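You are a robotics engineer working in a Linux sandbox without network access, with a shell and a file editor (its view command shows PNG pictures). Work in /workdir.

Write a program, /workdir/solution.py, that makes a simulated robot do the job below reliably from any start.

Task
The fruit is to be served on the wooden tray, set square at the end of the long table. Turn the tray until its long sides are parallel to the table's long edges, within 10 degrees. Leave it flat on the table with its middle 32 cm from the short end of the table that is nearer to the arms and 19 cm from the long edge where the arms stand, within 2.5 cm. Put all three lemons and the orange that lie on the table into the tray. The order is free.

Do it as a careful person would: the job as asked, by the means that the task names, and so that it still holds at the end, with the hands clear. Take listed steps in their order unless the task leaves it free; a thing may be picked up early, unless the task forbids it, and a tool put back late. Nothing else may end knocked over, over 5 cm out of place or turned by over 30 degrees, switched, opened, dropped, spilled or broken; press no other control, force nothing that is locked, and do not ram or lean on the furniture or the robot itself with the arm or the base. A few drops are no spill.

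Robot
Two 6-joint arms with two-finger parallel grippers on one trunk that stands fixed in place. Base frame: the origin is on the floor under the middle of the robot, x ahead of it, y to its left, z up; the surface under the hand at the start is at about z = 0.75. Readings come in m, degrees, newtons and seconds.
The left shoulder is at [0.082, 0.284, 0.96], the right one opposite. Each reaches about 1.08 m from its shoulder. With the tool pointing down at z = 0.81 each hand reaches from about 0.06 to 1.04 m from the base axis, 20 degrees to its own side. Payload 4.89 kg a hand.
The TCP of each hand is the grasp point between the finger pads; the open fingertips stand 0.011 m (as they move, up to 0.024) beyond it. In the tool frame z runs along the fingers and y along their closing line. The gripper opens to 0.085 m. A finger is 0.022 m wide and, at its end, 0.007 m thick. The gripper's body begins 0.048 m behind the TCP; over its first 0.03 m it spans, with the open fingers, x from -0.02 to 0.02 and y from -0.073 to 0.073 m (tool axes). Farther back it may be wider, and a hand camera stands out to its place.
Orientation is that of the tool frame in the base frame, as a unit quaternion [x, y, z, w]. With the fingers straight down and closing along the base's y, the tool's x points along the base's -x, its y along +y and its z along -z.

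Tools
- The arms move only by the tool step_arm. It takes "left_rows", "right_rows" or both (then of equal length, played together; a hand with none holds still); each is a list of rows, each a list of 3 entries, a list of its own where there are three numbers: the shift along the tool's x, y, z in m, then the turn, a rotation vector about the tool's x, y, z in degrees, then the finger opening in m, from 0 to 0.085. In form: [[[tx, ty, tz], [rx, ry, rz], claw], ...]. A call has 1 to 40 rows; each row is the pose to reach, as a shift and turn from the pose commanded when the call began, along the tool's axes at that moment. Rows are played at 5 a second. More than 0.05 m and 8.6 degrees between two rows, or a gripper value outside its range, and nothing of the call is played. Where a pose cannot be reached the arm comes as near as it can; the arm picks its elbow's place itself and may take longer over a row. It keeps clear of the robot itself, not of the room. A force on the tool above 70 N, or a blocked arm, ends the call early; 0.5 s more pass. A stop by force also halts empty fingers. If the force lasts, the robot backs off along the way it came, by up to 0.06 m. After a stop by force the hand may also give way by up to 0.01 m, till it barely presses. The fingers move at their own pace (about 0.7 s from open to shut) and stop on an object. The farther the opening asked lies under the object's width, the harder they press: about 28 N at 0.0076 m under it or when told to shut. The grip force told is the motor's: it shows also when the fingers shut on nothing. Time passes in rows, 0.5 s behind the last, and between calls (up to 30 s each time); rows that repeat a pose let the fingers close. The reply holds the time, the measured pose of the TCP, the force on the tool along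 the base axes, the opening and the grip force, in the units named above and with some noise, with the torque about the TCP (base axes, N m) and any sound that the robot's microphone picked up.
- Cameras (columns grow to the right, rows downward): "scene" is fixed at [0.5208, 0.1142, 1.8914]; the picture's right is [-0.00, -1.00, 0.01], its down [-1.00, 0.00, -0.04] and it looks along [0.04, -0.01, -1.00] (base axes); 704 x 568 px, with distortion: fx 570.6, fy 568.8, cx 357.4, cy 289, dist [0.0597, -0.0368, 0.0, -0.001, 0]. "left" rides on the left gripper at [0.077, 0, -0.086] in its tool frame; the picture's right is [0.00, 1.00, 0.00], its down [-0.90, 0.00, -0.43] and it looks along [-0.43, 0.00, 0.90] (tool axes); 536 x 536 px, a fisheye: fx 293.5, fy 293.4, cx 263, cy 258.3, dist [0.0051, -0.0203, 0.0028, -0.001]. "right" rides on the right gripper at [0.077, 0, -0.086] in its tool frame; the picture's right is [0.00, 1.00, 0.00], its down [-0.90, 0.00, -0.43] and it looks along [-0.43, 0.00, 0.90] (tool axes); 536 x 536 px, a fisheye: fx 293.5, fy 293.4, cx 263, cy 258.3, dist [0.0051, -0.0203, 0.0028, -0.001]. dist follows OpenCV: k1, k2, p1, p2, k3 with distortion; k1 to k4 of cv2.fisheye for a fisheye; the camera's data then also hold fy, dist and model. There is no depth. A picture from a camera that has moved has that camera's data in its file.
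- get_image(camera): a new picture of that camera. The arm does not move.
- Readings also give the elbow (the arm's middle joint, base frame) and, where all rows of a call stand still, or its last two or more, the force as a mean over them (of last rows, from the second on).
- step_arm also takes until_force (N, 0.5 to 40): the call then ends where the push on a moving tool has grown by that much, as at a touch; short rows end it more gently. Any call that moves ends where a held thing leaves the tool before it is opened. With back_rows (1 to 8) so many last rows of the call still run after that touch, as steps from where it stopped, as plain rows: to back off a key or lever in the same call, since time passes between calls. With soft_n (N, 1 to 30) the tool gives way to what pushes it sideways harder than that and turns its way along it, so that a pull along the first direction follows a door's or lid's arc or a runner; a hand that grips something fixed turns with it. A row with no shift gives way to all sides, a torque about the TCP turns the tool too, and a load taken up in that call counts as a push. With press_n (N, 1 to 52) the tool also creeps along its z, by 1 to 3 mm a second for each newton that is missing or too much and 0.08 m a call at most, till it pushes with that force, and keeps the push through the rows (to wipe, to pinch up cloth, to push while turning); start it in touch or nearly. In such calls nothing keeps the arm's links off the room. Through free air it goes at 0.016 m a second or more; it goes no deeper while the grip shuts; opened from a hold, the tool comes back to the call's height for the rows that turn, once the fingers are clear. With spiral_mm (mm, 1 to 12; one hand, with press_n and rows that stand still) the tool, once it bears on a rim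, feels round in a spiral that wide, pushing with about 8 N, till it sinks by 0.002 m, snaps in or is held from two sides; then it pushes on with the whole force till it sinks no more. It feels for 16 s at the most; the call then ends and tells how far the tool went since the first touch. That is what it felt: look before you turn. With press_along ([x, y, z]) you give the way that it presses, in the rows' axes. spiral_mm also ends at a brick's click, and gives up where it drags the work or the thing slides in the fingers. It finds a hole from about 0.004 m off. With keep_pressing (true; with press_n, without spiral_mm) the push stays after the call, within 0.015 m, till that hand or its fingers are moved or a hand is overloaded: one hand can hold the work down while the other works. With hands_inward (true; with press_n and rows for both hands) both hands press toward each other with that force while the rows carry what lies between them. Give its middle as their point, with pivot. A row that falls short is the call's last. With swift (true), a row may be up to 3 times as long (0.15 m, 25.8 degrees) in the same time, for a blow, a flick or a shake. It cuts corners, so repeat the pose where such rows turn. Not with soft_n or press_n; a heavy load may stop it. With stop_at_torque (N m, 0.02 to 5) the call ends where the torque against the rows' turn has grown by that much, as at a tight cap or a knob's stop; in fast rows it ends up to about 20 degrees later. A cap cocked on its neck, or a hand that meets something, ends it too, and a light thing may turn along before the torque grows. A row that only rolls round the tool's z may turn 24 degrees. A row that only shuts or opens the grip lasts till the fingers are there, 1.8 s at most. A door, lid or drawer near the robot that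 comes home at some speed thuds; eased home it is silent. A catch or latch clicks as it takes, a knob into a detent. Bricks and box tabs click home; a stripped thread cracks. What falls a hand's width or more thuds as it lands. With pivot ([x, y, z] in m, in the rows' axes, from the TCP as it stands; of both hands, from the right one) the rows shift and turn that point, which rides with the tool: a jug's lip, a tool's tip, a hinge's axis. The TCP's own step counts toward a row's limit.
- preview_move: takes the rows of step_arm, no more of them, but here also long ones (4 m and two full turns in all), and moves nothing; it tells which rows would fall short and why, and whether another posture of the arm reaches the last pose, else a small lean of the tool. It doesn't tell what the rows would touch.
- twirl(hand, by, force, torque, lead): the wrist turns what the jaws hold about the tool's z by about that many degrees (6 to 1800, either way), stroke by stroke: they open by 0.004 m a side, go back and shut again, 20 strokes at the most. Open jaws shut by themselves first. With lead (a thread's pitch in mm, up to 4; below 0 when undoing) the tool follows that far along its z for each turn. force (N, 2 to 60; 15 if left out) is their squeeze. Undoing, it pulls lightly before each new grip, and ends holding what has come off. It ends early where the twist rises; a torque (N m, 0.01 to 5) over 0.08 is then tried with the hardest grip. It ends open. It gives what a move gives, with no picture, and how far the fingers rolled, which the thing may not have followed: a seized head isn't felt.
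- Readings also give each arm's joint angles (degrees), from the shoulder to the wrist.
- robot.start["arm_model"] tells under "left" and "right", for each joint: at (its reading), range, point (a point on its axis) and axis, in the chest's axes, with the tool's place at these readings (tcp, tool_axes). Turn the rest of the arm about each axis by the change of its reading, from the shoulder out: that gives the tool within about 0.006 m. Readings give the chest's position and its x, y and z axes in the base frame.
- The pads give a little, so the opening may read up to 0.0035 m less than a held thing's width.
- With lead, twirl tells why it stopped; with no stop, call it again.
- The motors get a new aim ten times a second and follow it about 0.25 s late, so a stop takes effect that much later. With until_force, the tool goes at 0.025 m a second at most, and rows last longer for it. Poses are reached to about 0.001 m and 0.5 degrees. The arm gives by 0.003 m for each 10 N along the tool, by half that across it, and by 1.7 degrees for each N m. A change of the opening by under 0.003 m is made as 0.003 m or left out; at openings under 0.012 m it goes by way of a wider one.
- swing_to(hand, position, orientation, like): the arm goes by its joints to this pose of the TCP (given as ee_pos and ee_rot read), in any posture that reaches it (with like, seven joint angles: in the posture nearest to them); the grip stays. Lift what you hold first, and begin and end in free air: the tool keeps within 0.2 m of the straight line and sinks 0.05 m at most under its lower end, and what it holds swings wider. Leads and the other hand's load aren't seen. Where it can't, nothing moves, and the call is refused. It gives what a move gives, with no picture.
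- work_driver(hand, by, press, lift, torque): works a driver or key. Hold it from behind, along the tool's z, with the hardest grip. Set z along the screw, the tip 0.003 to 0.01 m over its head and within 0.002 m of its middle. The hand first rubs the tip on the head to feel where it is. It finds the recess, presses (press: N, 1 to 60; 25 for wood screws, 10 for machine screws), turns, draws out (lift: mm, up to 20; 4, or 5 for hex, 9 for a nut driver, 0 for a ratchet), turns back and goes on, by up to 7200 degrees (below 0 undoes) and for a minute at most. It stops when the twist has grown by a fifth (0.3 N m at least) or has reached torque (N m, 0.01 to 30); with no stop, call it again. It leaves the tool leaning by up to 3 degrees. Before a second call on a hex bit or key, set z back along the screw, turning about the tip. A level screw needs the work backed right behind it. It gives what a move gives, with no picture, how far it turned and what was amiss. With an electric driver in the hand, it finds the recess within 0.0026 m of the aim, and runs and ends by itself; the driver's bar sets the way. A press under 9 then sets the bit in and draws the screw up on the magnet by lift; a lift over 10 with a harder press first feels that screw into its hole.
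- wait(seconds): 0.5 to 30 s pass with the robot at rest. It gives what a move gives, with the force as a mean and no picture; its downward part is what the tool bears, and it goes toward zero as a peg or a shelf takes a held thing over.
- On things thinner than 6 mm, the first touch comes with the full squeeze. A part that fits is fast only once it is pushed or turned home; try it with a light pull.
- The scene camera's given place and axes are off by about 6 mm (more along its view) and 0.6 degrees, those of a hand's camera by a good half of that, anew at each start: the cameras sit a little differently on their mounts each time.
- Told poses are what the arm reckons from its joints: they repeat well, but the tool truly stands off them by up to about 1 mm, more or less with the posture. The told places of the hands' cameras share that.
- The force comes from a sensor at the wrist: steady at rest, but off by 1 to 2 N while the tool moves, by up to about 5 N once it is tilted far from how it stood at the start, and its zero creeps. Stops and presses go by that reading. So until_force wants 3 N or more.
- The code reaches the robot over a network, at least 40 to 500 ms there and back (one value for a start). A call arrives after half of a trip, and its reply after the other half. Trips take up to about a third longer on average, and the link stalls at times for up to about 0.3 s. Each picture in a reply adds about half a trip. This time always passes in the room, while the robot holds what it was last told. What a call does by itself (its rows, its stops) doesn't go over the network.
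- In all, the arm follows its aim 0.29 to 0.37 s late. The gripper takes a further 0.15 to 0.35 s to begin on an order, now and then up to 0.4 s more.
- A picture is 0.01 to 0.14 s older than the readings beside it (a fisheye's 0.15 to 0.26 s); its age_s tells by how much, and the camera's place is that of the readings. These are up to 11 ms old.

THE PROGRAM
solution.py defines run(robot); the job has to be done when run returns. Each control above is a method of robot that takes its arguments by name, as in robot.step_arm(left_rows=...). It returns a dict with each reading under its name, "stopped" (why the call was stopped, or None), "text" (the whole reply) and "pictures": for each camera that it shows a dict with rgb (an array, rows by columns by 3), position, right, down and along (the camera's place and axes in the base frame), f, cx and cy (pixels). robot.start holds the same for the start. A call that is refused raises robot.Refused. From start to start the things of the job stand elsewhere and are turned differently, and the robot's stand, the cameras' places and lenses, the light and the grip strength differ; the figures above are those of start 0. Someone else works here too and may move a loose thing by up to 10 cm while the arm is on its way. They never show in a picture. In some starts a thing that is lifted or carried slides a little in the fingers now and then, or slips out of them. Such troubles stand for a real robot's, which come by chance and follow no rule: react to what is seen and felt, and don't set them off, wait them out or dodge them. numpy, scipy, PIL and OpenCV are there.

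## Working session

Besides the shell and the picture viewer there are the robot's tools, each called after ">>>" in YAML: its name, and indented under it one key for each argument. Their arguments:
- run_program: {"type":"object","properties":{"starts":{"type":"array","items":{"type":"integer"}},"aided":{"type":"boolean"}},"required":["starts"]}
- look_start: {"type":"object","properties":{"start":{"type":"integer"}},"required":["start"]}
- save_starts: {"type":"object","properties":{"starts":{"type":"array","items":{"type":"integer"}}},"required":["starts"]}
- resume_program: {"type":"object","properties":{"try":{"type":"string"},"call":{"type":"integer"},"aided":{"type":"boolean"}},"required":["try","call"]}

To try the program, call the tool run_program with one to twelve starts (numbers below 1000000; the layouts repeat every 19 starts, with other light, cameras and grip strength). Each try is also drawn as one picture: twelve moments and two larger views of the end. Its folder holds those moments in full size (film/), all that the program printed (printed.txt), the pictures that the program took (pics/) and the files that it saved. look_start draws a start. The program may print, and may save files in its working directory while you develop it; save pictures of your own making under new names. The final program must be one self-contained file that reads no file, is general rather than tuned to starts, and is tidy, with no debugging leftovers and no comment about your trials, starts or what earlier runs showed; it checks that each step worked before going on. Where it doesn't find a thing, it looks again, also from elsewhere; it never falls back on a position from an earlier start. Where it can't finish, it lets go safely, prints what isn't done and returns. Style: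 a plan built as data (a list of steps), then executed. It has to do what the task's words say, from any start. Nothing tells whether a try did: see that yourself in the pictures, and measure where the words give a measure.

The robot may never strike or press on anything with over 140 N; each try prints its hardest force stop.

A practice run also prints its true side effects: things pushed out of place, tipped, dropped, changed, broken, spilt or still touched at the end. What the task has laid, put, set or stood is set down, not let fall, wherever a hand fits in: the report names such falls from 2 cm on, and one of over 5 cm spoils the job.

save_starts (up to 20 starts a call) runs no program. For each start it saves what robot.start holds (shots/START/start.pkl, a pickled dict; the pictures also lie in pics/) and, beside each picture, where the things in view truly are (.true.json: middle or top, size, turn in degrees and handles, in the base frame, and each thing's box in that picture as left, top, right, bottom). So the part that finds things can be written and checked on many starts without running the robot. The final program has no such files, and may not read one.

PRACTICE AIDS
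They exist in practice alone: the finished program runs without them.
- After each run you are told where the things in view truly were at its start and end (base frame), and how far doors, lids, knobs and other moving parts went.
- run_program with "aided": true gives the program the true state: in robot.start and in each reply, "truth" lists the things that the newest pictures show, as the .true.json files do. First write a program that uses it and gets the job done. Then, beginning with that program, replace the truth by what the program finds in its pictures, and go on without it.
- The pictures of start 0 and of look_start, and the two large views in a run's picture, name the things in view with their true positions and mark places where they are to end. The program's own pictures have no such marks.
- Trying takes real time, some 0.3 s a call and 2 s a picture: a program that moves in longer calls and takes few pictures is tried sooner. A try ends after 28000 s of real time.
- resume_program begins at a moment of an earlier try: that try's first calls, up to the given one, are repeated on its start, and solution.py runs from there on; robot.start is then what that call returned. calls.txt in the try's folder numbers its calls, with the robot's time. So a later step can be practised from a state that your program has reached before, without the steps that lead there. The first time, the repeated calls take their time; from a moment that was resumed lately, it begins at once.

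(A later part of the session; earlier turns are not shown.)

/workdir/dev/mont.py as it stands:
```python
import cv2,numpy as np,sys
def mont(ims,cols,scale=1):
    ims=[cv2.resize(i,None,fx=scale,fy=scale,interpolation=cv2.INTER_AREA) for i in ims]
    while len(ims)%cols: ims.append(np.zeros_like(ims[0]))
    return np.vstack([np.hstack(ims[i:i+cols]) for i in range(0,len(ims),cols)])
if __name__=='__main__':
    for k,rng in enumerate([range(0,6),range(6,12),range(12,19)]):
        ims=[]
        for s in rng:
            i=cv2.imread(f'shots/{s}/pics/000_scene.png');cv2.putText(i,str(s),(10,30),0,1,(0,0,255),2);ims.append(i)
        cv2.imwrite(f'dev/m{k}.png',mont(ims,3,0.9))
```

View /workdir/dev/m0.png

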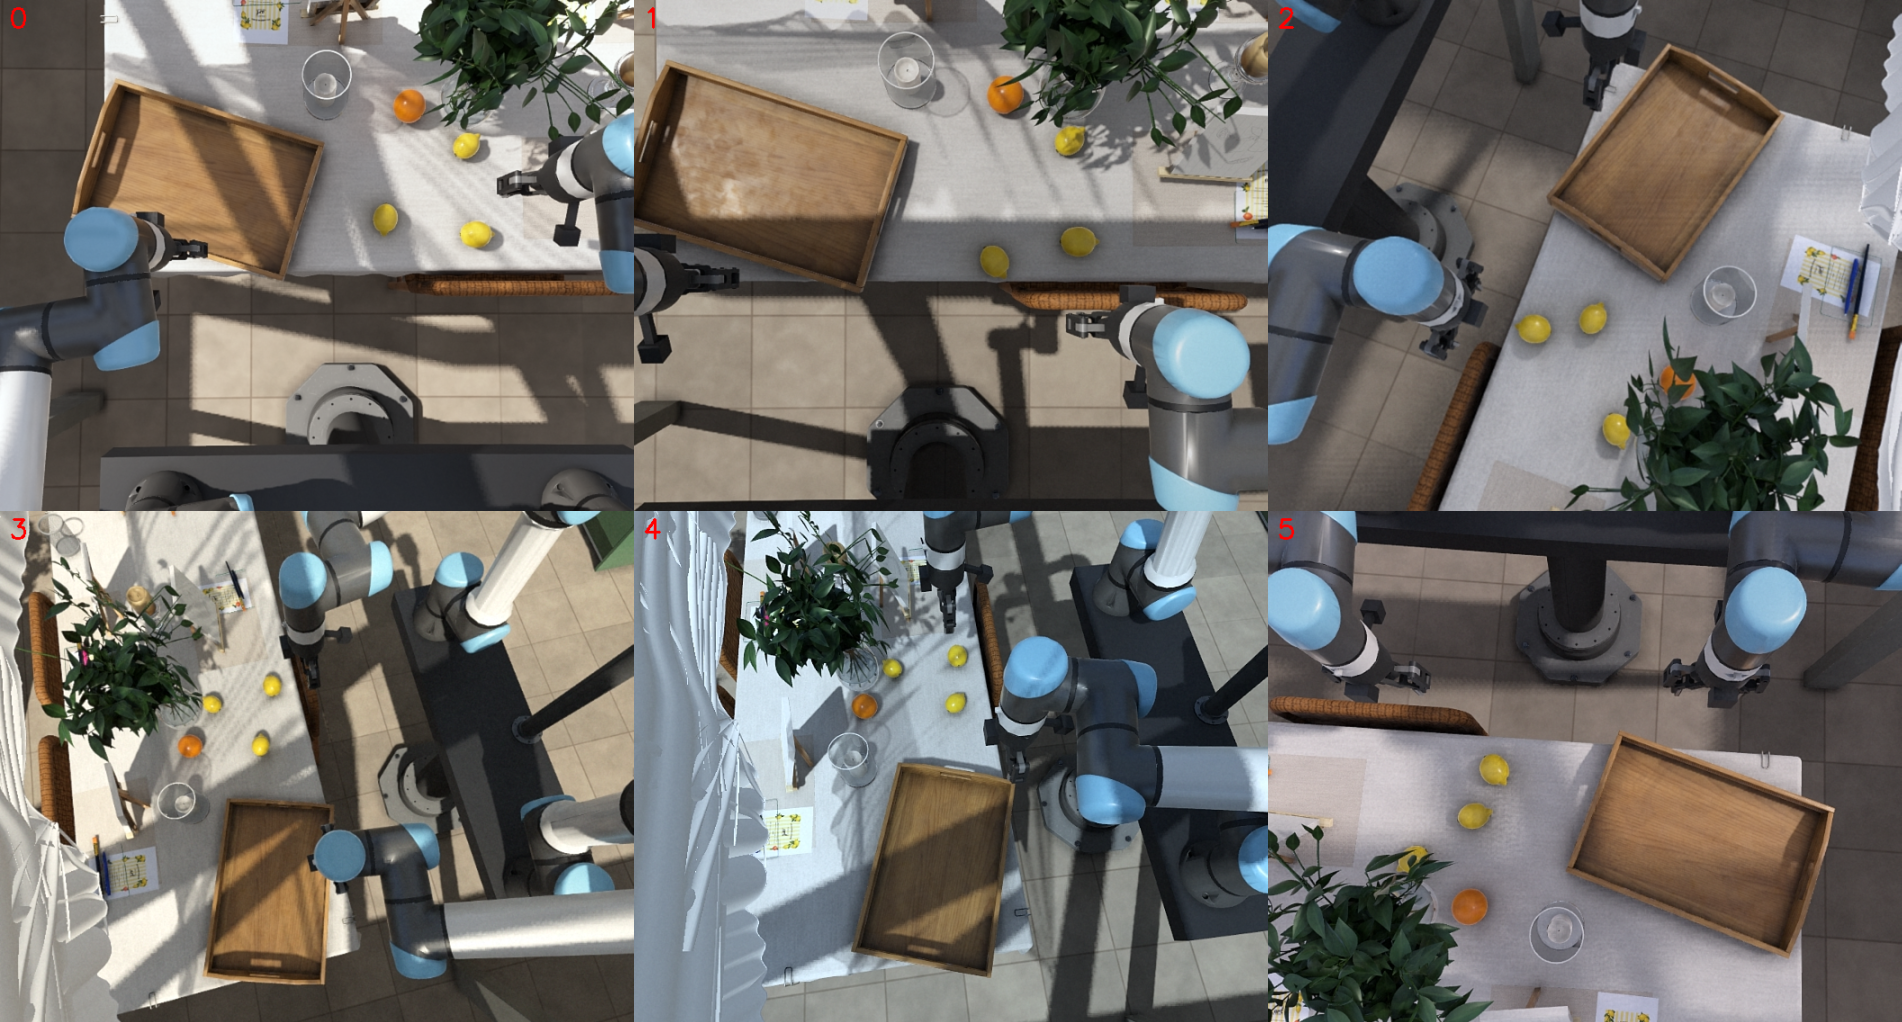

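View /workdir/dev/m1.png

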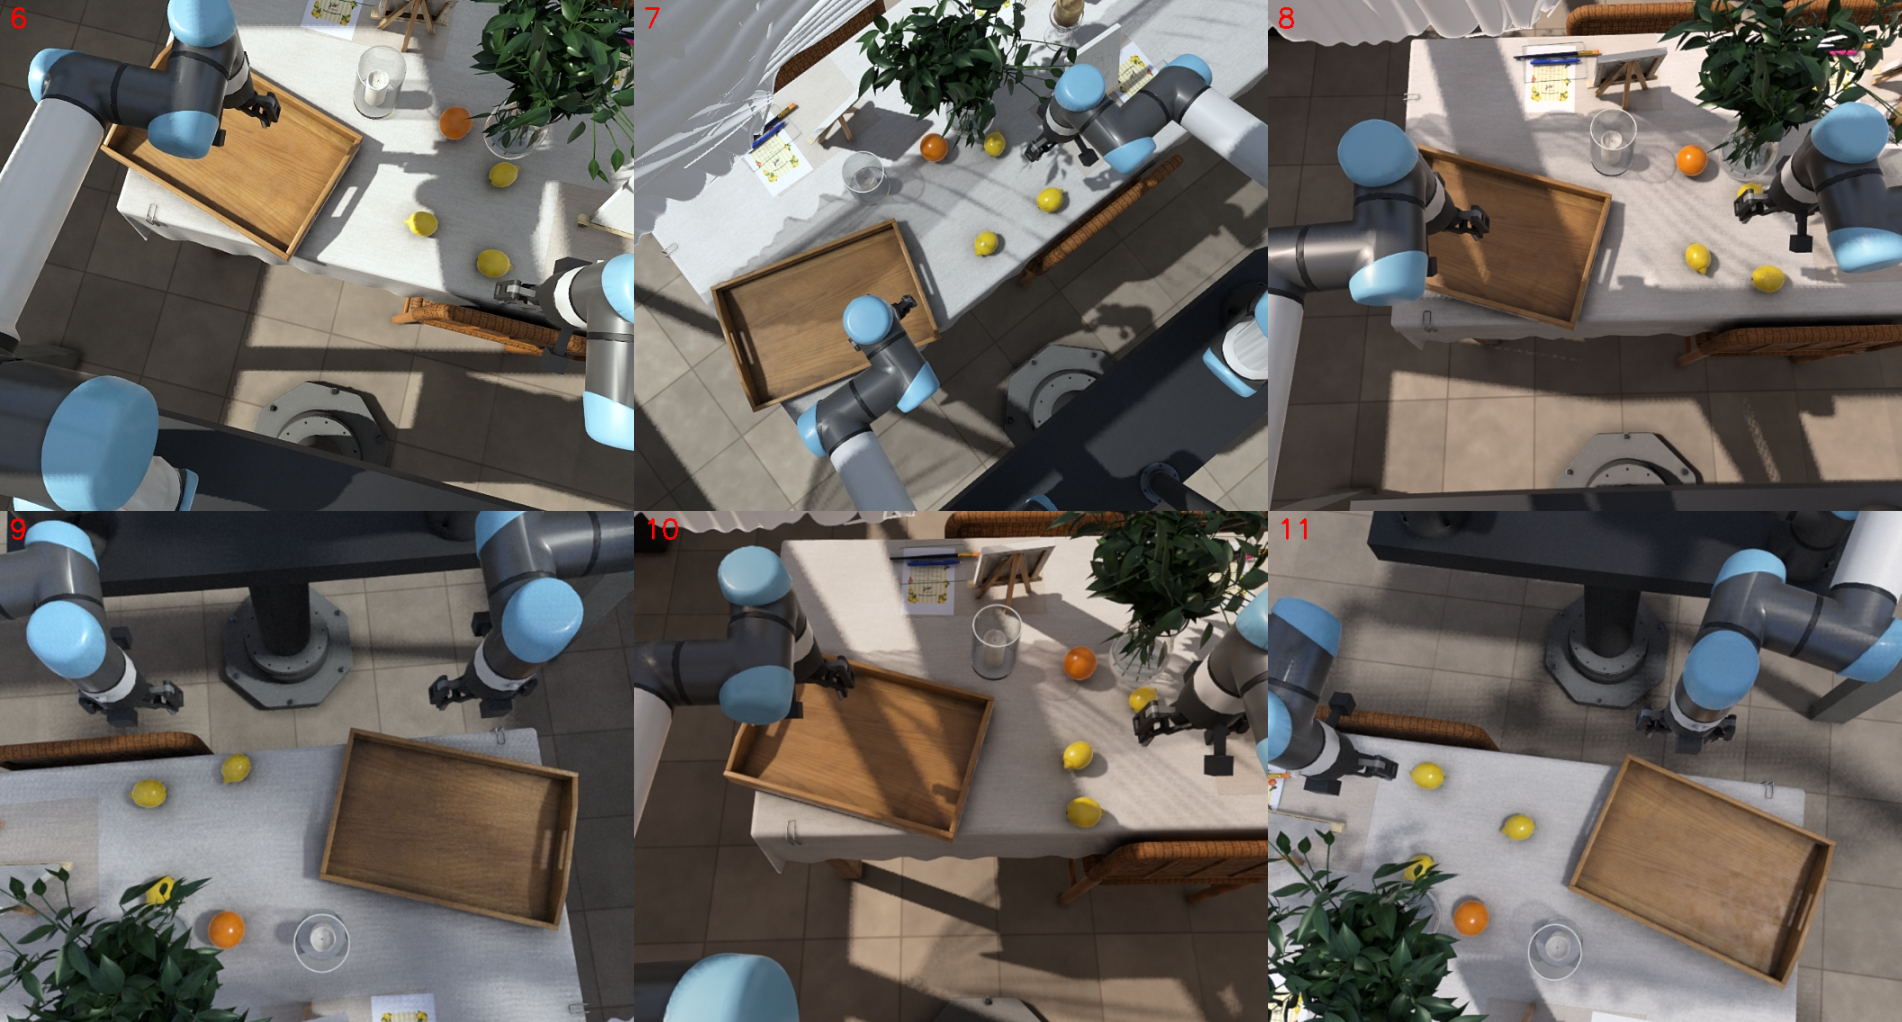

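View /workdir/dev/m2.png

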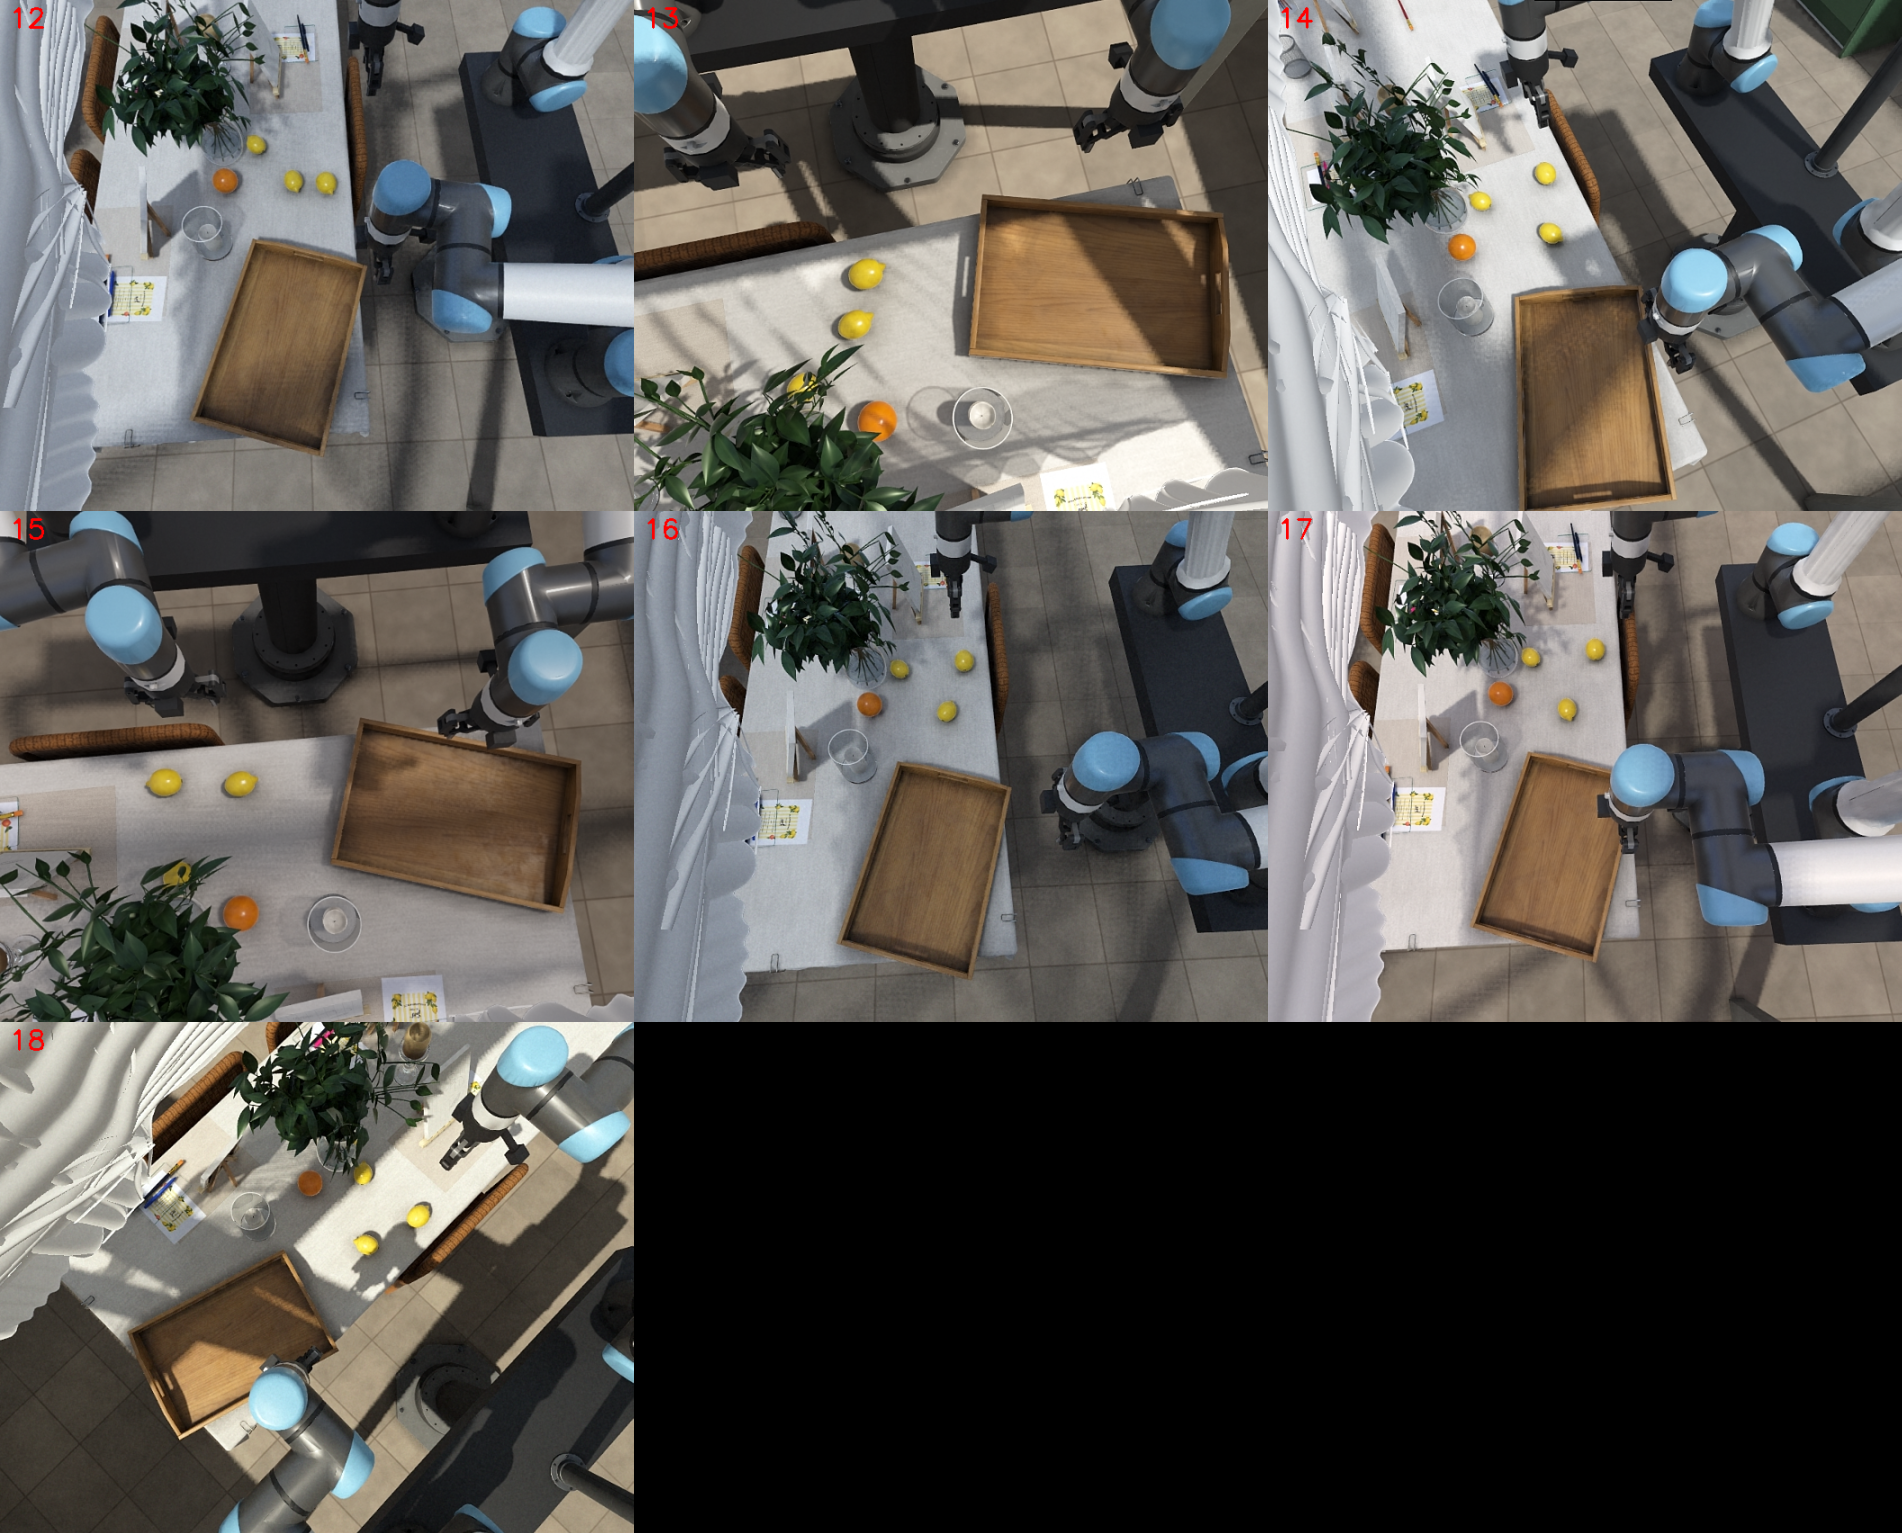

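```bash
cd /workdir; cat > dev/common.py <<'E'
import pickle,json,numpy as np,glob
def start(s): return pickle.load(open(f'/workdir/shots/{s}/start.pkl','rb'))
def truth(s):
    out=[];seen=set()
    for c in ['scene','left','right']:
        for t in json.load(open(f'/workdir/shots/{s}/pics/000_{c}.true.json'))['things']:
            k=(t['name'],tuple(t.get('centre',t.get('top',[]))))
            if k not in seen: seen.add(k);out.append(t)
    return out
E
python3 - <<'E'
import sys; sys.path.insert(0,'dev')
from common import *
names=set()
for s in range(19):
    st=start(s);T=truth(s)
    print('==',s,'cam',st['pictures']['scene']['position'],round(st['pictures']['scene']['f']),'L',st['left_ee_pos'],st['left_ee_rot'],'R',st['right_ee_pos'],st['right_ee_rot'],st['chest position'])
    for t in T:
        names.add(t['name'])
        if t['name'] in('wooden tray','table end','lemon','orange','glass vase','tied ruscus bunch'):
            print('   ',t['name'],t.get('centre',t.get('top')),t.get('size'),t.get('yaw'))
print(names)
E
```

```text
== 0 cam [0.5208 0.1142 1.8914] 571 L [0.5725, 0.365, 0.9916] [0.0, 1.0, 0.0, 0.0] R [0.6632, -0.2356, 1.0663] [0.0, 1.0, 0.0, 0.0] [0.0001, 0.0002, 0.9599]
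    wooden tray [0.737, 0.36, 0.783] [0.46, 0.31, 0.062] -107.0
    table end [0.69, 0.2, 0.75] [0.5, 0.24] -90.0
    lemon [0.816, -0.216, 0.775] [0.066, 0.05, 0.05] -50.0
    lemon [0.652, -0.036, 0.776] [0.069, 0.052, 0.052] 176.0
    lemon [0.62, -0.234, 0.778] [0.072, 0.056, 0.056] -90.0
    orange [0.897, -0.089, 0.784] [0.069, 0.069, 0.069] -123.0
    tied ruscus bunch [0.942, -0.196, 1.038] [0.426, 0.366, 0.56] -90.0
    glass vase [0.911, -0.213, 0.842] [0.119, 0.116, 0.184] -90.0
== 1 cam [ 0.6321 -0.0344  1.8627] 634 L [0.6107, 0.3083, 1.0902] [0.0, 1.0, 0.0, 0.0] R [0.5507, -0.2634, 1.0685] [0.001, 1.0, 0.0, 0.0] [-0.0001, -0.0001, 0.96]
    wooden tray [0.787, 0.31, 0.783] [0.46, 0.31, 0.062] -107.0
    table end [0.74, 0.15, 0.75] [0.5, 0.24] -90.0
    lemon [0.866, -0.266, 0.775] [0.066, 0.05, 0.05] -50.0
    lemon [0.629, -0.122, 0.776] [0.069, 0.052, 0.052] -146.0
    lemon [0.67, -0.284, 0.778] [0.072, 0.056, 0.056] -90.0
    orange [0.947, -0.139, 0.784] [0.069, 0.069, 0.069] -123.0
== 2 cam [ 0.7898 -0.2617  1.808 ] 566 L [0.6516, 0.211, 1.0711] [0.0, 1.0, 0.0, 0.0] R [0.5675, -0.2171, 1.0217] [0.0, 1.0, 0.0, 0.001] [0.0001, -0.0, 0.9599]
    wooden tray [0.787, 0.26, 0.783] [0.46, 0.31, 0.062] -107.0
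    table end [0.74, 0.1, 0.75] [0.5, 0.24] -90.0
    lemon [0.866, -0.316, 0.775] [0.066, 0.05, 0.05] -50.0
    lemon [0.752, -0.123, 0.776] [0.069, 0.052, 0.052] 81.0
    lemon [0.642, -0.186, 0.778] [0.072, 0.056, 0.056] -170.0
    orange [0.947, -0.189, 0.784] [0.069, 0.069, 0.069] -123.0
    tied ruscus bunch [0.992, -0.296, 1.038] [0.426, 0.366, 0.56] -90.0
== 3 cam [0.5899 0.2409 1.8597] 416 L [0.5663, 0.2313, 0.994] [0.0, 1.0, 0.0, 0.0] R [0.5218, -0.2048, 1.0646] [0.0, 1.0, 0.001, 0.0] [-0.0, 0.0002, 0.96]
    wooden tray [0.737, 0.26, 0.783] [0.46, 0.31, 0.062] -107.0
    table end [0.69, 0.1, 0.75] [0.5, 0.24] -90.0
    lemon [0.816, -0.316, 0.775] [0.066, 0.05, 0.05] -50.0
    lemon [0.693, -0.149, 0.776] [0.069, 0.052, 0.052] -103.0
    lemon [0.62, -0.334, 0.778] [0.072, 0.056, 0.056] -90.0
    orange [0.897, -0.189, 0.784] [0.069, 0.069, 0.069] -123.0
    tied ruscus bunch [0.942, -0.296, 1.038] [0.426, 0.366, 0.56] -90.0
== 4 cam [0.6772 0.4881 1.8159] 469 L [0.5317, 0.177, 1.0772] [0.0, 1.0, 0.0, 0.0] R [0.6077, -0.1965, 1.0512] [0.0, 1.0, 0.0, 0.0] [-0.0001, 0.0001, 0.9599]
    wooden tray [0.687, 0.31, 0.783] [0.46, 0.31, 0.062] -107.0
    table end [0.64, 0.15, 0.75] [0.5, 0.24] -90.0
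    lemon [0.766, -0.266, 0.775] [0.066, 0.05, 0.05] -50.0
    lemon [0.592, -0.127, 0.776] [0.069, 0.052, 0.052] -134.0
    lemon [0.57, -0.284, 0.778] [0.072, 0.056, 0.056] -90.0
    orange [0.847, -0.139, 0.784] [0.069, 0.069, 0.069] -123.0
    tied ruscus bunch [0.892, -0.246, 1.038] [0.426, 0.366, 0.56] -90.0
    glass vase [0.861, -0.263, 0.842] [0.119, 0.116, 0.184] -90.0
== 5 cam [0.8304 0.0899 1.8642] 589 L [0.5632, 0.2568, 1.0618] [0.0, 1.0, 0.0, 0.0] R [0.5797, -0.2498, 1.0249] [0.0, 1.0, 0.0, 0.001] [0.0001, -0.0, 0.9601]
    wooden tray [0.787, 0.31, 0.783] [0.46, 0.31, 0.062] -107.0
    table end [0.74, 0.15, 0.75] [0.5, 0.24] -90.0
    lemon [0.866, -0.266, 0.775] [0.066, 0.05, 0.05] -50.0
    lemon [0.767, -0.148, 0.776] [0.069, 0.052, 0.052] 110.0
    lemon [0.673, -0.116, 0.778] [0.072, 0.056, 0.056] 41.0
    orange [0.947, -0.139, 0.784] [0.069, 0.069, 0.069] -123.0
    tied ruscus bunch [0.992, -0.246, 1.038] [0.426, 0.366, 0.56] -90.0
    glass vase [0.961, -0.263, 0.842] [0.119, 0.116, 0.184] -90.0
== 6 cam [0.3971 0.0726 1.8599] 580 L [0.722, 0.3073, 0.9992] [0.0, 1.0, 0.0, 0.0] R [0.5143, -0.2227, 1.0624] [0.0, 1.0, 0.0, 0.0] [0.0001, 0.0002, 0.9599]
    wooden tray [0.737, 0.36, 0.783] [0.46, 0.31, 0.062] -107.0
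    table end [0.69, 0.2, 0.75] [0.5, 0.24] -90.0
    lemon [0.816, -0.216, 0.775] [0.066, 0.05, 0.05] -50.0
    lemon [0.667, -0.067, 0.776] [0.069, 0.052, 0.052] 98.0
    lemon [0.62, -0.234, 0.778] [0.072, 0.056, 0.056] -90.0
    orange [0.897, -0.089, 0.784] [0.069, 0.069, 0.069] -123.0
    tied ruscus bunch [0.942, -0.196, 1.038] [0.426, 0.366, 0.56] -90.0
== 7 cam [0.4498 0.1736 2.2447] 689 L [0.5594, 0.251, 1.0034] [0.0, 1.0, 0.0, 0.0] R [0.6421, -0.2514, 1.01] [0.001, 1.0, 0.0, 0.001] [-0.0, 0.0, 0.96]
    wooden tray [0.687, 0.36, 0.783] [0.46, 0.31, 0.062] -107.0
    table end [0.64, 0.2, 0.75] [0.5, 0.24] -90.0
    lemon [0.766, -0.216, 0.775] [0.066, 0.05, 0.05] -50.0
    lemon [0.582, -0.037, 0.776] [0.069, 0.052, 0.052] 104.0
    lemon [0.57, -0.234, 0.778] [0.072, 0.056, 0.056] -90.0
    orange [0.847, -0.089, 0.784] [0.069, 0.069, 0.069] -123.0
    tied ruscus bunch [0.892, -0.196, 1.038] [0.426, 0.366, 0.56] -90.0
    glass vase [0.861, -0.213, 0.842] [0.119, 0.116, 0.184] -90.0
== 8 cam [0.3257 0.0877 1.8438] 575 L [0.5926, 0.3241, 1.0639] [0.0, 1.0, 0.0, 0.0] R [0.625, -0.2153, 1.0195] [0.001, 1.0, 0.0, 0.0] [0.0001, -0.0001, 0.96]
    wooden tray [0.687, 0.31, 0.783] [0.46, 0.31, 0.062] -107.0
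    table end [0.64, 0.15, 0.75] [0.5, 0.24] -90.0
    lemon [0.766, -0.266, 0.775] [0.066, 0.05, 0.05] -50.0
    lemon [0.618, -0.137, 0.776] [0.069, 0.052, 0.052] -163.0
    lemon [0.57, -0.284, 0.778] [0.072, 0.056, 0.056] -90.0
    orange [0.847, -0.139, 0.784] [0.069, 0.069, 0.069] -123.0
    tied ruscus bunch [0.892, -0.246, 1.038] [0.426, 0.366, 0.56] -90.0
    glass vase [0.861, -0.263, 0.842] [0.119, 0.116, 0.184] -90.0
== 9 cam [0.8151 0.0532 1.8603] 604 L [0.5614, 0.3081, 1.0437] [0.0, 1.0, 0.0, 0.0] R [0.5163, -0.218, 0.9953] [0.0, 1.0, 0.0, 0.0] [-0.0001, -0.0001, 0.9599]
    wooden tray [0.737, 0.31, 0.783] [0.46, 0.31, 0.062] -107.0
    table end [0.69, 0.15, 0.75] [0.5, 0.24] -90.0
    lemon [0.816, -0.266, 0.775] [0.066, 0.05, 0.05] -50.0
    lemon [0.585, -0.107, 0.776] [0.069, 0.052, 0.052] -40.0
    lemon [0.62, -0.284, 0.778] [0.072, 0.056, 0.056] -90.0
    orange [0.897, -0.139, 0.784] [0.069, 0.069, 0.069] -123.0
    tied ruscus bunch [0.942, -0.246, 1.038] [0.426, 0.366, 0.56] -90.0
    glass vase [0.911, -0.263, 0.842] [0.119, 0.116, 0.184] -90.0
== 10 cam [0.2885 0.0852 1.8163] 624 L [0.7194, 0.3082, 1.0023] [0.0, 1.0, -0.002, -0.001] R [0.5971, -0.238, 1.0809] [0.0, 1.0, 0.0, 0.0] [0.0001, -0.0, 0.9599]
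    wooden tray [0.737, 0.26, 0.783] [0.46, 0.31, 0.062] -107.0
    table end [0.69, 0.1, 0.75] [0.5, 0.24] -90.0
    lemon [0.816, -0.316, 0.775] [0.066, 0.05, 0.05] -50.0
    lemon [0.689, -0.165, 0.776] [0.069, 0.052, 0.052] 134.0
    lemon [0.573, -0.172, 0.778] [0.072, 0.056, 0.056] -90.0
    orange [0.897, -0.189, 0.784] [0.069, 0.069, 0.069] -123.0
    tied ruscus bunch [0.942, -0.296, 1.038] [0.426, 0.366, 0.56] -90.0
    glass vase [0.911, -0.313, 0.842] [0.119, 0.116, 0.184] -90.0
== 11 cam [0.8286 0.0396 1.8702] 577 L [0.5902, 0.1528, 1.0506] [0.0, 1.0, 0.0, 0.0] R [0.7102, -0.3543, 1.0325] [0.0, 1.0, -0.002, 0.001] [-0.0001, -0.0001, 0.9599]
    wooden tray [0.787, 0.26, 0.783] [0.46, 0.31, 0.062] -107.0
    table end [0.74, 0.1, 0.75] [0.5, 0.24] -90.0
    lemon [0.866, -0.316, 0.775] [0.066, 0.05, 0.05] -50.0
    lemon [0.756, -0.126, 0.776] [0.069, 0.052, 0.052] -69.0
    lemon [0.67, -0.334, 0.778] [0.072, 0.056, 0.056] -90.0
    orange [0.947, -0.189, 0.784] [0.069, 0.069, 0.069] -123.0
    tied ruscus bunch [0.992, -0.296, 1.038] [0.426, 0.366, 0.56] -90.0
    glass vase [0.961, -0.313, 0.842] [0.119, 0.116, 0.184] -90.0
== 12 cam [0.657  0.4904 1.8039] 462 L [0.5284, 0.1883, 1.0038] [0.001, 1.0, -0.001, 0.0] R [0.5183, -0.2135, 1.0784] [0.0, 1.0, 0.0, 0.0] [0.0001, -0.0, 0.96]
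    wooden tray [0.737, 0.31, 0.783] [0.46, 0.31, 0.062] -107.0
    table end [0.69, 0.15, 0.75] [0.5, 0.24] -90.0
    lemon [0.816, -0.266, 0.775] [0.066, 0.05, 0.05] -50.0
    lemon [0.707, -0.133, 0.776] [0.069, 0.052, 0.052] 107.0
    lemon [0.614, -0.12, 0.778] [0.072, 0.056, 0.056] 111.0
    orange [0.897, -0.139, 0.784] [0.069, 0.069, 0.069] -123.0
    tied ruscus bunch [0.942, -0.246, 1.038] [0.426, 0.366, 0.56] -90.0
== 13 cam [0.9263 0.0058 1.8384] 622 L [0.6042, 0.328, 1.019] [0.001, 1.0, 0.0, 0.0] R [0.5708, -0.223, 1.0697] [0.0, 1.0, 0.0, -0.001] [0.0, -0.0002, 0.9602]
    wooden tray [0.787, 0.31, 0.783] [0.46, 0.31, 0.062] -107.0
    table end [0.74, 0.15, 0.75] [0.5, 0.24] -90.0
    lemon [0.866, -0.266, 0.775] [0.066, 0.05, 0.05] -50.0
    lemon [0.767, -0.148, 0.776] [0.069, 0.052, 0.052] 110.0
    lemon [0.677, -0.11, 0.778] [0.072, 0.056, 0.056] 105.0
    orange [0.947, -0.139, 0.784] [0.069, 0.069, 0.069] -123.0
    tied ruscus bunch [0.992, -0.246, 1.038] [0.426, 0.366, 0.56] -90.0
== 14 cam [0.8082 0.473  1.8135] 497 L [0.5925, 0.314, 1.0023] [0.001, 1.0, 0.001, 0.001] R [0.6343, -0.2312, 1.078] [0.0, 1.0, 0.0, 0.0] [0.0001, 0.0002, 0.9598]
    wooden tray [0.737, 0.31, 0.783] [0.46, 0.31, 0.062] -107.0
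    table end [0.69, 0.15, 0.75] [0.5, 0.24] -90.0
    lemon [0.816, -0.266, 0.775] [0.066, 0.05, 0.05] -50.0
    lemon [0.672, -0.094, 0.776] [0.069, 0.052, 0.052] 126.0
    lemon [0.62, -0.284, 0.778] [0.072, 0.056, 0.056] -90.0
    orange [0.897, -0.139, 0.784] [0.069, 0.069, 0.069] -123.0
    tied ruscus bunch [0.942, -0.246, 1.038] [0.426, 0.366, 0.56] -90.0
    glass vase [0.911, -0.263, 0.842] [0.119, 0.116, 0.184] -90.0
== 15 cam [0.828  0.0333 1.8695] 589 L [0.6207, 0.3072, 1.0014] [0.0, 1.0, 0.0, 0.0] R [0.5336, -0.1719, 1.0231] [-0.001, 1.0, -0.001, 0.001] [-0.0001, -0.0, 0.9598]
    wooden tray [0.737, 0.31, 0.783] [0.46, 0.31, 0.062] -107.0
    table end [0.69, 0.15, 0.75] [0.5, 0.24] -90.0
    lemon [0.816, -0.266, 0.775] [0.066, 0.05, 0.05] -50.0
    lemon [0.636, -0.123, 0.776] [0.069, 0.052, 0.052] 103.0
    lemon [0.62, -0.284, 0.778] [0.072, 0.056, 0.056] -90.0
    orange [0.897, -0.139, 0.784] [0.069, 0.069, 0.069] -123.0
    tied ruscus bunch [0.942, -0.246, 1.038] [0.426, 0.366, 0.56] -90.0
    glass vase [0.911, -0.263, 0.842] [0.119, 0.116, 0.184] -90.0
== 16 cam [0.7368 0.5525 1.8261] 462 L [0.5207, 0.3301, 1.0146] [0.0, 1.0, 0.0, 0.0] R [0.6986, -0.2457, 1.0042] [0.0, 1.0, 0.0, 0.0] [0.0001, 0.0001, 0.9598]
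    wooden tray [0.787, 0.36, 0.783] [0.46, 0.31, 0.062] -107.0
    table end [0.74, 0.2, 0.75] [0.5, 0.24] -90.0
    lemon [0.866, -0.216, 0.775] [0.066, 0.05, 0.05] -50.0
    lemon [0.727, -0.064, 0.776] [0.069, 0.052, 0.052] -115.0
    lemon [0.67, -0.234, 0.778] [0.072, 0.056, 0.056] -90.0
    orange [0.947, -0.089, 0.784] [0.069, 0.069, 0.069] -123.0
    tied ruscus bunch [0.992, -0.196, 1.038] [0.426, 0.366, 0.56] -90.0
    glass vase [0.961, -0.213, 0.842] [0.119, 0.116, 0.184] -90.0
== 17 cam [0.6107 0.4353 1.8397] 453 L [0.5429, 0.2891, 1.0674] [0.001, 1.0, -0.001, 0.001] R [0.5081, -0.2365, 1.0426] [0.0, 1.0, 0.0, 0.0] [0.0, -0.0001, 0.96]
    wooden tray [0.687, 0.31, 0.783] [0.46, 0.31, 0.062] -107.0
    table end [0.64, 0.15, 0.75] [0.5, 0.24] -90.0
    lemon [0.766, -0.266, 0.775] [0.066, 0.05, 0.05] -50.0
    lemon [0.658, -0.084, 0.776] [0.069, 0.052, 0.052] 103.0
    lemon [0.57, -0.284, 0.778] [0.072, 0.056, 0.056] -90.0
    orange [0.847, -0.139, 0.784] [0.069, 0.069, 0.069] -123.0
    tied ruscus bunch [0.892, -0.246, 1.038] [0.426, 0.366, 0.56] -90.0
    glass vase [0.861, -0.263, 0.842] [0.119, 0.116, 0.184] -90.0
== 18 cam [0.5898 0.1775 1.8962] 463 L [0.5693, 0.2828, 1.0577] [0.0, 1.0, -0.001, 0.0] R [0.6408, -0.2783, 1.093] [0.0, 1.0, 0.0, -0.001] [-0.0002, 0.0001, 0.96]
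    wooden tray [0.737, 0.36, 0.783] [0.46, 0.31, 0.062] -107.0
    table end [0.69, 0.2, 0.75] [0.5, 0.24] -90.0
    lemon [0.816, -0.216, 0.775] [0.066, 0.05, 0.05] -50.0
    lemon [0.669, -0.073, 0.776] [0.069, 0.052, 0.052] 29.0
    lemon [0.62, -0.234, 0.778] [0.072, 0.056, 0.056] -90.0
    orange [0.897, -0.089, 0.784] [0.069, 0.069, 0.069] -123.0
    tied ruscus bunch [0.942, -0.196, 1.038] [0.426, 0.366, 0.56] -90.0
    glass vase [0.911, -0.213, 0.842] [0.119, 0.116, 0.184] -90.0
{'lemon', 'half burnt candle', 'table end', 'table easel', 'candle glass', 'tied ruscus bunch', 'easel back leg', 'orange', 'glass candle holder', 'wooden tray', 'sketched canvas', 'workshop card', 'glass vase', 'linen placemat', 'tray', 'wing nut'}
```

```bash
cd /workdir; python3 - <<'E'
import sys; sys.path.insert(0,'dev')
from common import *
seen=set()
for s in range(19):
    T=truth(s)
    te=[t for t in T if t['name']=='table end'][0]['top']
    off=np.array([0.69-te[0],0.2-te[1],0])
    for t in T:
        c=np.round(np.array(t.get('centre',t.get('top')))+off,3)
        k=(t['name'],tuple(c))
        if k in seen: continue
        seen.add(k)
        print(s,t['name'],c,{a:b for a,b in t.items() if a not in('name','centre','top','box')})
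E
```

```text
0 wooden tray [0.737 0.36  0.783] {'size': [0.46, 0.31, 0.062], 'yaw': -107.0, 'tilt': 0, 'foot_top_z': [0.75, 0.815], 'handles': [[0.802, 0.574, 0.809], [0.671, 0.145, 0.806]]}
0 table end [0.69 0.2  0.75] {'size': [0.5, 0.24], 'yaw': -90.0}
0 lemon [ 0.816 -0.216  0.775] {'size': [0.066, 0.05, 0.05], 'yaw': -50.0, 'tilt': 0, 'foot_top_z': [0.75, 0.8]}
0 tray [0.737 0.36  0.761] {'size': [0.428, 0.278], 'yaw': -107.0}
0 lemon [ 0.652 -0.036  0.776] {'size': [0.069, 0.052, 0.052], 'yaw': 176.0, 'tilt': 0, 'foot_top_z': [0.75, 0.802]}
0 lemon [ 0.62  -0.234  0.778] {'size': [0.072, 0.056, 0.056], 'yaw': -90.0, 'tilt': 0, 'foot_top_z': [0.75, 0.806]}
0 orange [ 0.897 -0.089  0.784] {'size': [0.069, 0.069, 0.069], 'yaw': -123.0, 'tilt': 3, 'foot_top_z': [0.748, 0.821]}
0 tied ruscus bunch [ 0.942 -0.196  1.038] {'size': [0.426, 0.366, 0.56], 'yaw': -90.0, 'tilt': 0, 'foot_top_z': [0.758, 1.319]}
0 sketched canvas [ 0.781 -0.467  0.891] {'size': [0.143, 0.014, 0.188], 'yaw': -94.0, 'tilt': 21, 'foot_top_z': [0.801, 0.981]}
0 table easel [ 0.774 -0.462  0.855] {'size': [0.172, 0.077, 0.208], 'yaw': -94.0, 'tilt': 0, 'foot_top_z': [0.751, 0.959]}
0 easel back leg [ 0.816 -0.465  0.85 ] {'handles': [[0.83, -0.466, 0.792]], 'moves': 'turns', 'axis': [-0.06, -1.0, 0.0], 'pivot': [0.801, -0.464, 0.937], 'now': 26.0, 'shut_open': [0.0, 26.0]}
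0 glass vase [ 0.911 -0.213  0.842] {'size': [0.119, 0.116, 0.184], 'yaw': -90.0, 'tilt': 0, 'foot_top_z': [0.75, 0.934]}
0 linen placemat [ 0.725 -0.502  0.751] {'corners': [[0.839, -0.661, 0.751], [0.837, -0.341, 0.751], [0.611, -0.343, 0.751], [0.613, -0.663, 0.751]], 'top_z': 0.751, 'own_corners': [[0.611, -0.343, 0.751], [0.613, -0.663, 0.751], [0.839, -0.661, 0.751], [0.837, -0.341, 0.751]], 'lies_open': 1.0}
0 half burnt candle [ 0.935 -0.522  0.892] {'size': [0.065, 0.065, 0.061], 'yaw': -70.0, 'tilt': 0, 'foot_top_z': [0.862, 0.923]}
1 lemon [ 0.579 -0.072  0.776] {'size': [0.069, 0.052, 0.052], 'yaw': -146.0, 'tilt': 0, 'foot_top_z': [0.75, 0.802]}
2 lemon [ 0.702 -0.023  0.776] {'size': [0.069, 0.052, 0.052], 'yaw': 81.0, 'tilt': 0, 'foot_top_z': [0.75, 0.802]}
2 lemon [ 0.592 -0.086  0.778] {'size': [0.072, 0.056, 0.056], 'yaw': -170.0, 'tilt': 0, 'foot_top_z': [0.75, 0.806]}
3 lemon [ 0.693 -0.049  0.776] {'size': [0.069, 0.052, 0.052], 'yaw': -103.0, 'tilt': 0, 'foot_top_z': [0.75, 0.802]}
4 lemon [ 0.642 -0.077  0.776] {'size': [0.069, 0.052, 0.052], 'yaw': -134.0, 'tilt': 0, 'foot_top_z': [0.75, 0.802]}
4 half burnt candle [0.925 0.093 0.803] {'size': [0.045, 0.045, 0.079], 'yaw': -70.0, 'tilt': 0, 'foot_top_z': [0.763, 0.842]}
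4 candle glass [0.926 0.091 0.818] {'size': [0.097, 0.097, 0.136], 'yaw': -90.0, 'tilt': 0, 'foot_top_z': [0.75, 0.886]}
5 lemon [ 0.717 -0.098  0.776] {'size': [0.069, 0.052, 0.052], 'yaw': 110.0, 'tilt': 0, 'foot_top_z': [0.75, 0.802]}
5 lemon [ 0.623 -0.066  0.778] {'size': [0.072, 0.056, 0.056], 'yaw': 41.0, 'tilt': 0, 'foot_top_z': [0.75, 0.806]}
6 lemon [ 0.667 -0.067  0.776] {'size': [0.069, 0.052, 0.052], 'yaw': 98.0, 'tilt': 0, 'foot_top_z': [0.75, 0.802]}
6 wing nut [1.044 0.074 0.937] {'handles': [[1.043, 0.077, 0.937]], 'moves': 'turns', 'axis': [0.12, -0.99, 0.0], 'pivot': [1.044, 0.07, 0.937], 'now': -0.0, 'shut_open': [-180.0, 0.0]}
6 easel back leg [1.049 0.055 0.85 ] {'handles': [[1.046, 0.055, 0.791]], 'moves': 'turns', 'axis': [-0.12, 0.99, 0.0], 'pivot': [1.046, 0.055, 0.937], 'now': 14.5, 'shut_open': [0.0, 26.0]}
6 sketched canvas [1.066 0.057 0.891] {'size': [0.138, 0.014, 0.188], 'yaw': 97.0, 'tilt': 21, 'foot_top_z': [0.801, 0.981]}
7 lemon [ 0.632 -0.037  0.776] {'size': [0.069, 0.052, 0.052], 'yaw': 104.0, 'tilt': 0, 'foot_top_z': [0.75, 0.802]}
8 lemon [ 0.668 -0.087  0.776] {'size': [0.069, 0.052, 0.052], 'yaw': -163.0, 'tilt': 0, 'foot_top_z': [0.75, 0.802]}
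9 lemon [ 0.585 -0.057  0.776] {'size': [0.069, 0.052, 0.052], 'yaw': -40.0, 'tilt': 0, 'foot_top_z': [0.75, 0.802]}
10 lemon [ 0.689 -0.065  0.776] {'size': [0.069, 0.052, 0.052], 'yaw': 134.0, 'tilt': 0, 'foot_top_z': [0.75, 0.802]}
10 lemon [ 0.573 -0.072  0.778] {'size': [0.072, 0.056, 0.056], 'yaw': -90.0, 'tilt': 0, 'foot_top_z': [0.75, 0.806]}
11 lemon [ 0.706 -0.026  0.776] {'size': [0.069, 0.052, 0.052], 'yaw': -69.0, 'tilt': 0, 'foot_top_z': [0.75, 0.802]}
11 glass candle holder [ 0.935 -0.522  0.81 ] {'size': [0.081, 0.081, 0.121], 'yaw': -90.0, 'tilt': 0, 'foot_top_z': [0.75, 0.871]}
12 lemon [ 0.707 -0.083  0.776] {'size': [0.069, 0.052, 0.052], 'yaw': 107.0, 'tilt': 0, 'foot_top_z': [0.75, 0.802]}
12 lemon [ 0.614 -0.07   0.778] {'size': [0.072, 0.056, 0.056], 'yaw': 111.0, 'tilt': 0, 'foot_top_z': [0.75, 0.806]}
13 lemon [ 0.627 -0.06   0.778] {'size': [0.072, 0.056, 0.056], 'yaw': 105.0, 'tilt': 0, 'foot_top_z': [0.75, 0.806]}
14 lemon [ 0.672 -0.044  0.776] {'size': [0.069, 0.052, 0.052], 'yaw': 126.0, 'tilt': 0, 'foot_top_z': [0.75, 0.802]}
15 lemon [ 0.636 -0.073  0.776] {'size': [0.069, 0.052, 0.052], 'yaw': 103.0, 'tilt': 0, 'foot_top_z': [0.75, 0.802]}
16 lemon [ 0.677 -0.064  0.776] {'size': [0.069, 0.052, 0.052], 'yaw': -115.0, 'tilt': 0, 'foot_top_z': [0.75, 0.802]}
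16 workshop card [ 0.719 -0.603  0.751] {'corners': [[0.86, -0.664, 0.751], [0.863, -0.544, 0.751], [0.678, -0.541, 0.751], [0.675, -0.661, 0.751]], 'top_z': 0.751, 'own_corners': [[0.678, -0.541, 0.751], [0.675, -0.661, 0.751], [0.86, -0.664, 0.751], [0.863, -0.544, 0.751]], 'lies_open': 1.0}
17 lemon [ 0.708 -0.034  0.776] {'size': [0.069, 0.052, 0.052], 'yaw': 103.0, 'tilt': 0, 'foot_top_z': [0.75, 0.802]}
18 lemon [ 0.669 -0.073  0.776] {'size': [0.069, 0.052, 0.052], 'yaw': 29.0, 'tilt': 0, 'foot_top_z': [0.75, 0.802]}
```

>>> look_start:
  start: 4

```text
time: 0.0
left_ee_pos: [0.5317, 0.177, 1.0772]
left_ee_rot: [0.0, 1.0, 0.0, 0.0]
left_ft_force: [0.0, 0.0, 0.0]
left_wrist_torque: [0.0, 0.0, 0.0]
left_finger_gap: 0.0853
left_grasp_force: 0.1
left_joint angles: [12.6, 3.6, 0.0, 95.9, 99.5, 90.0, 12.6]
left_elbow: [0.0851, 0.4069, 1.3841]
right_ee_pos: [0.6077, -0.1965, 1.0512]
right_ee_rot: [0.0, 1.0, 0.0, 0.0]
right_ft_force: [0.0, 0.0, 0.0]
right_wrist_torque: [0.0, 0.0, 0.0]
right_finger_gap: 0.0853
right_grasp_force: 0.1
right_joint angles: [9.1, 12.6, 0.0, 89.4, 102.0, 90.0, 9.1]
right_elbow: [0.15, -0.3979, 1.3751]
chest position: [-0.0001, 0.0001, 0.9599]
chest axes: [[1.0, -0.0002, 0.0], [0.0002, 1.0, 0.0], [0.0, 0.0, 1.0]]
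pictures: runs/002_start4/pics/000_scene.png, runs/002_start4/pics/000_right.png, runs/002_start4/pics/000_left.png
```

View /workdir/runs/002_start4/pics/000_scene.png

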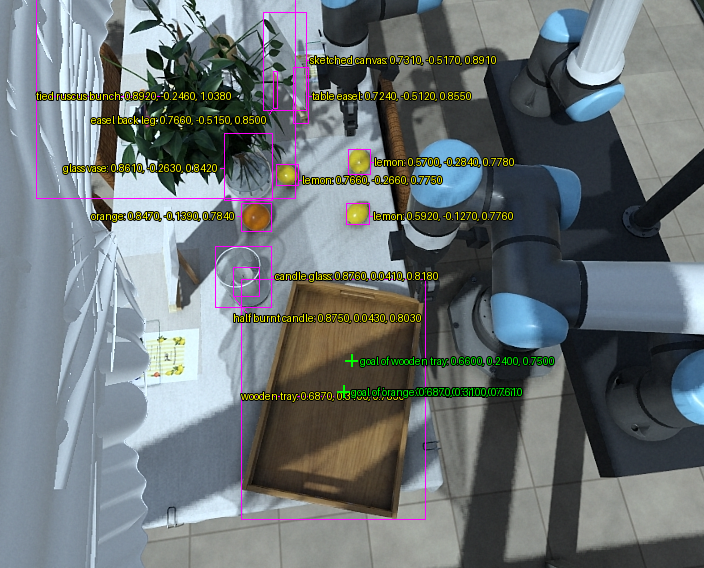

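```bash
cd /workdir; python3 - <<'E'
import sys; sys.path.insert(0,'dev')
from mont import *
for cam in ['left','right']:
    ims=[]
    for s in [1,2,3,4,5,7,9,12,14,16,17,18]:
        i=cv2.imread(f'shots/{s}/pics/000_{cam}.png');cv2.putText(i,str(s),(10,30),0,1,(0,0,255),2);ims.append(i)
    cv2.imwrite(f'dev/m_{cam}.png',mont(ims,4,0.9))
E
```

```text
(no output)
```

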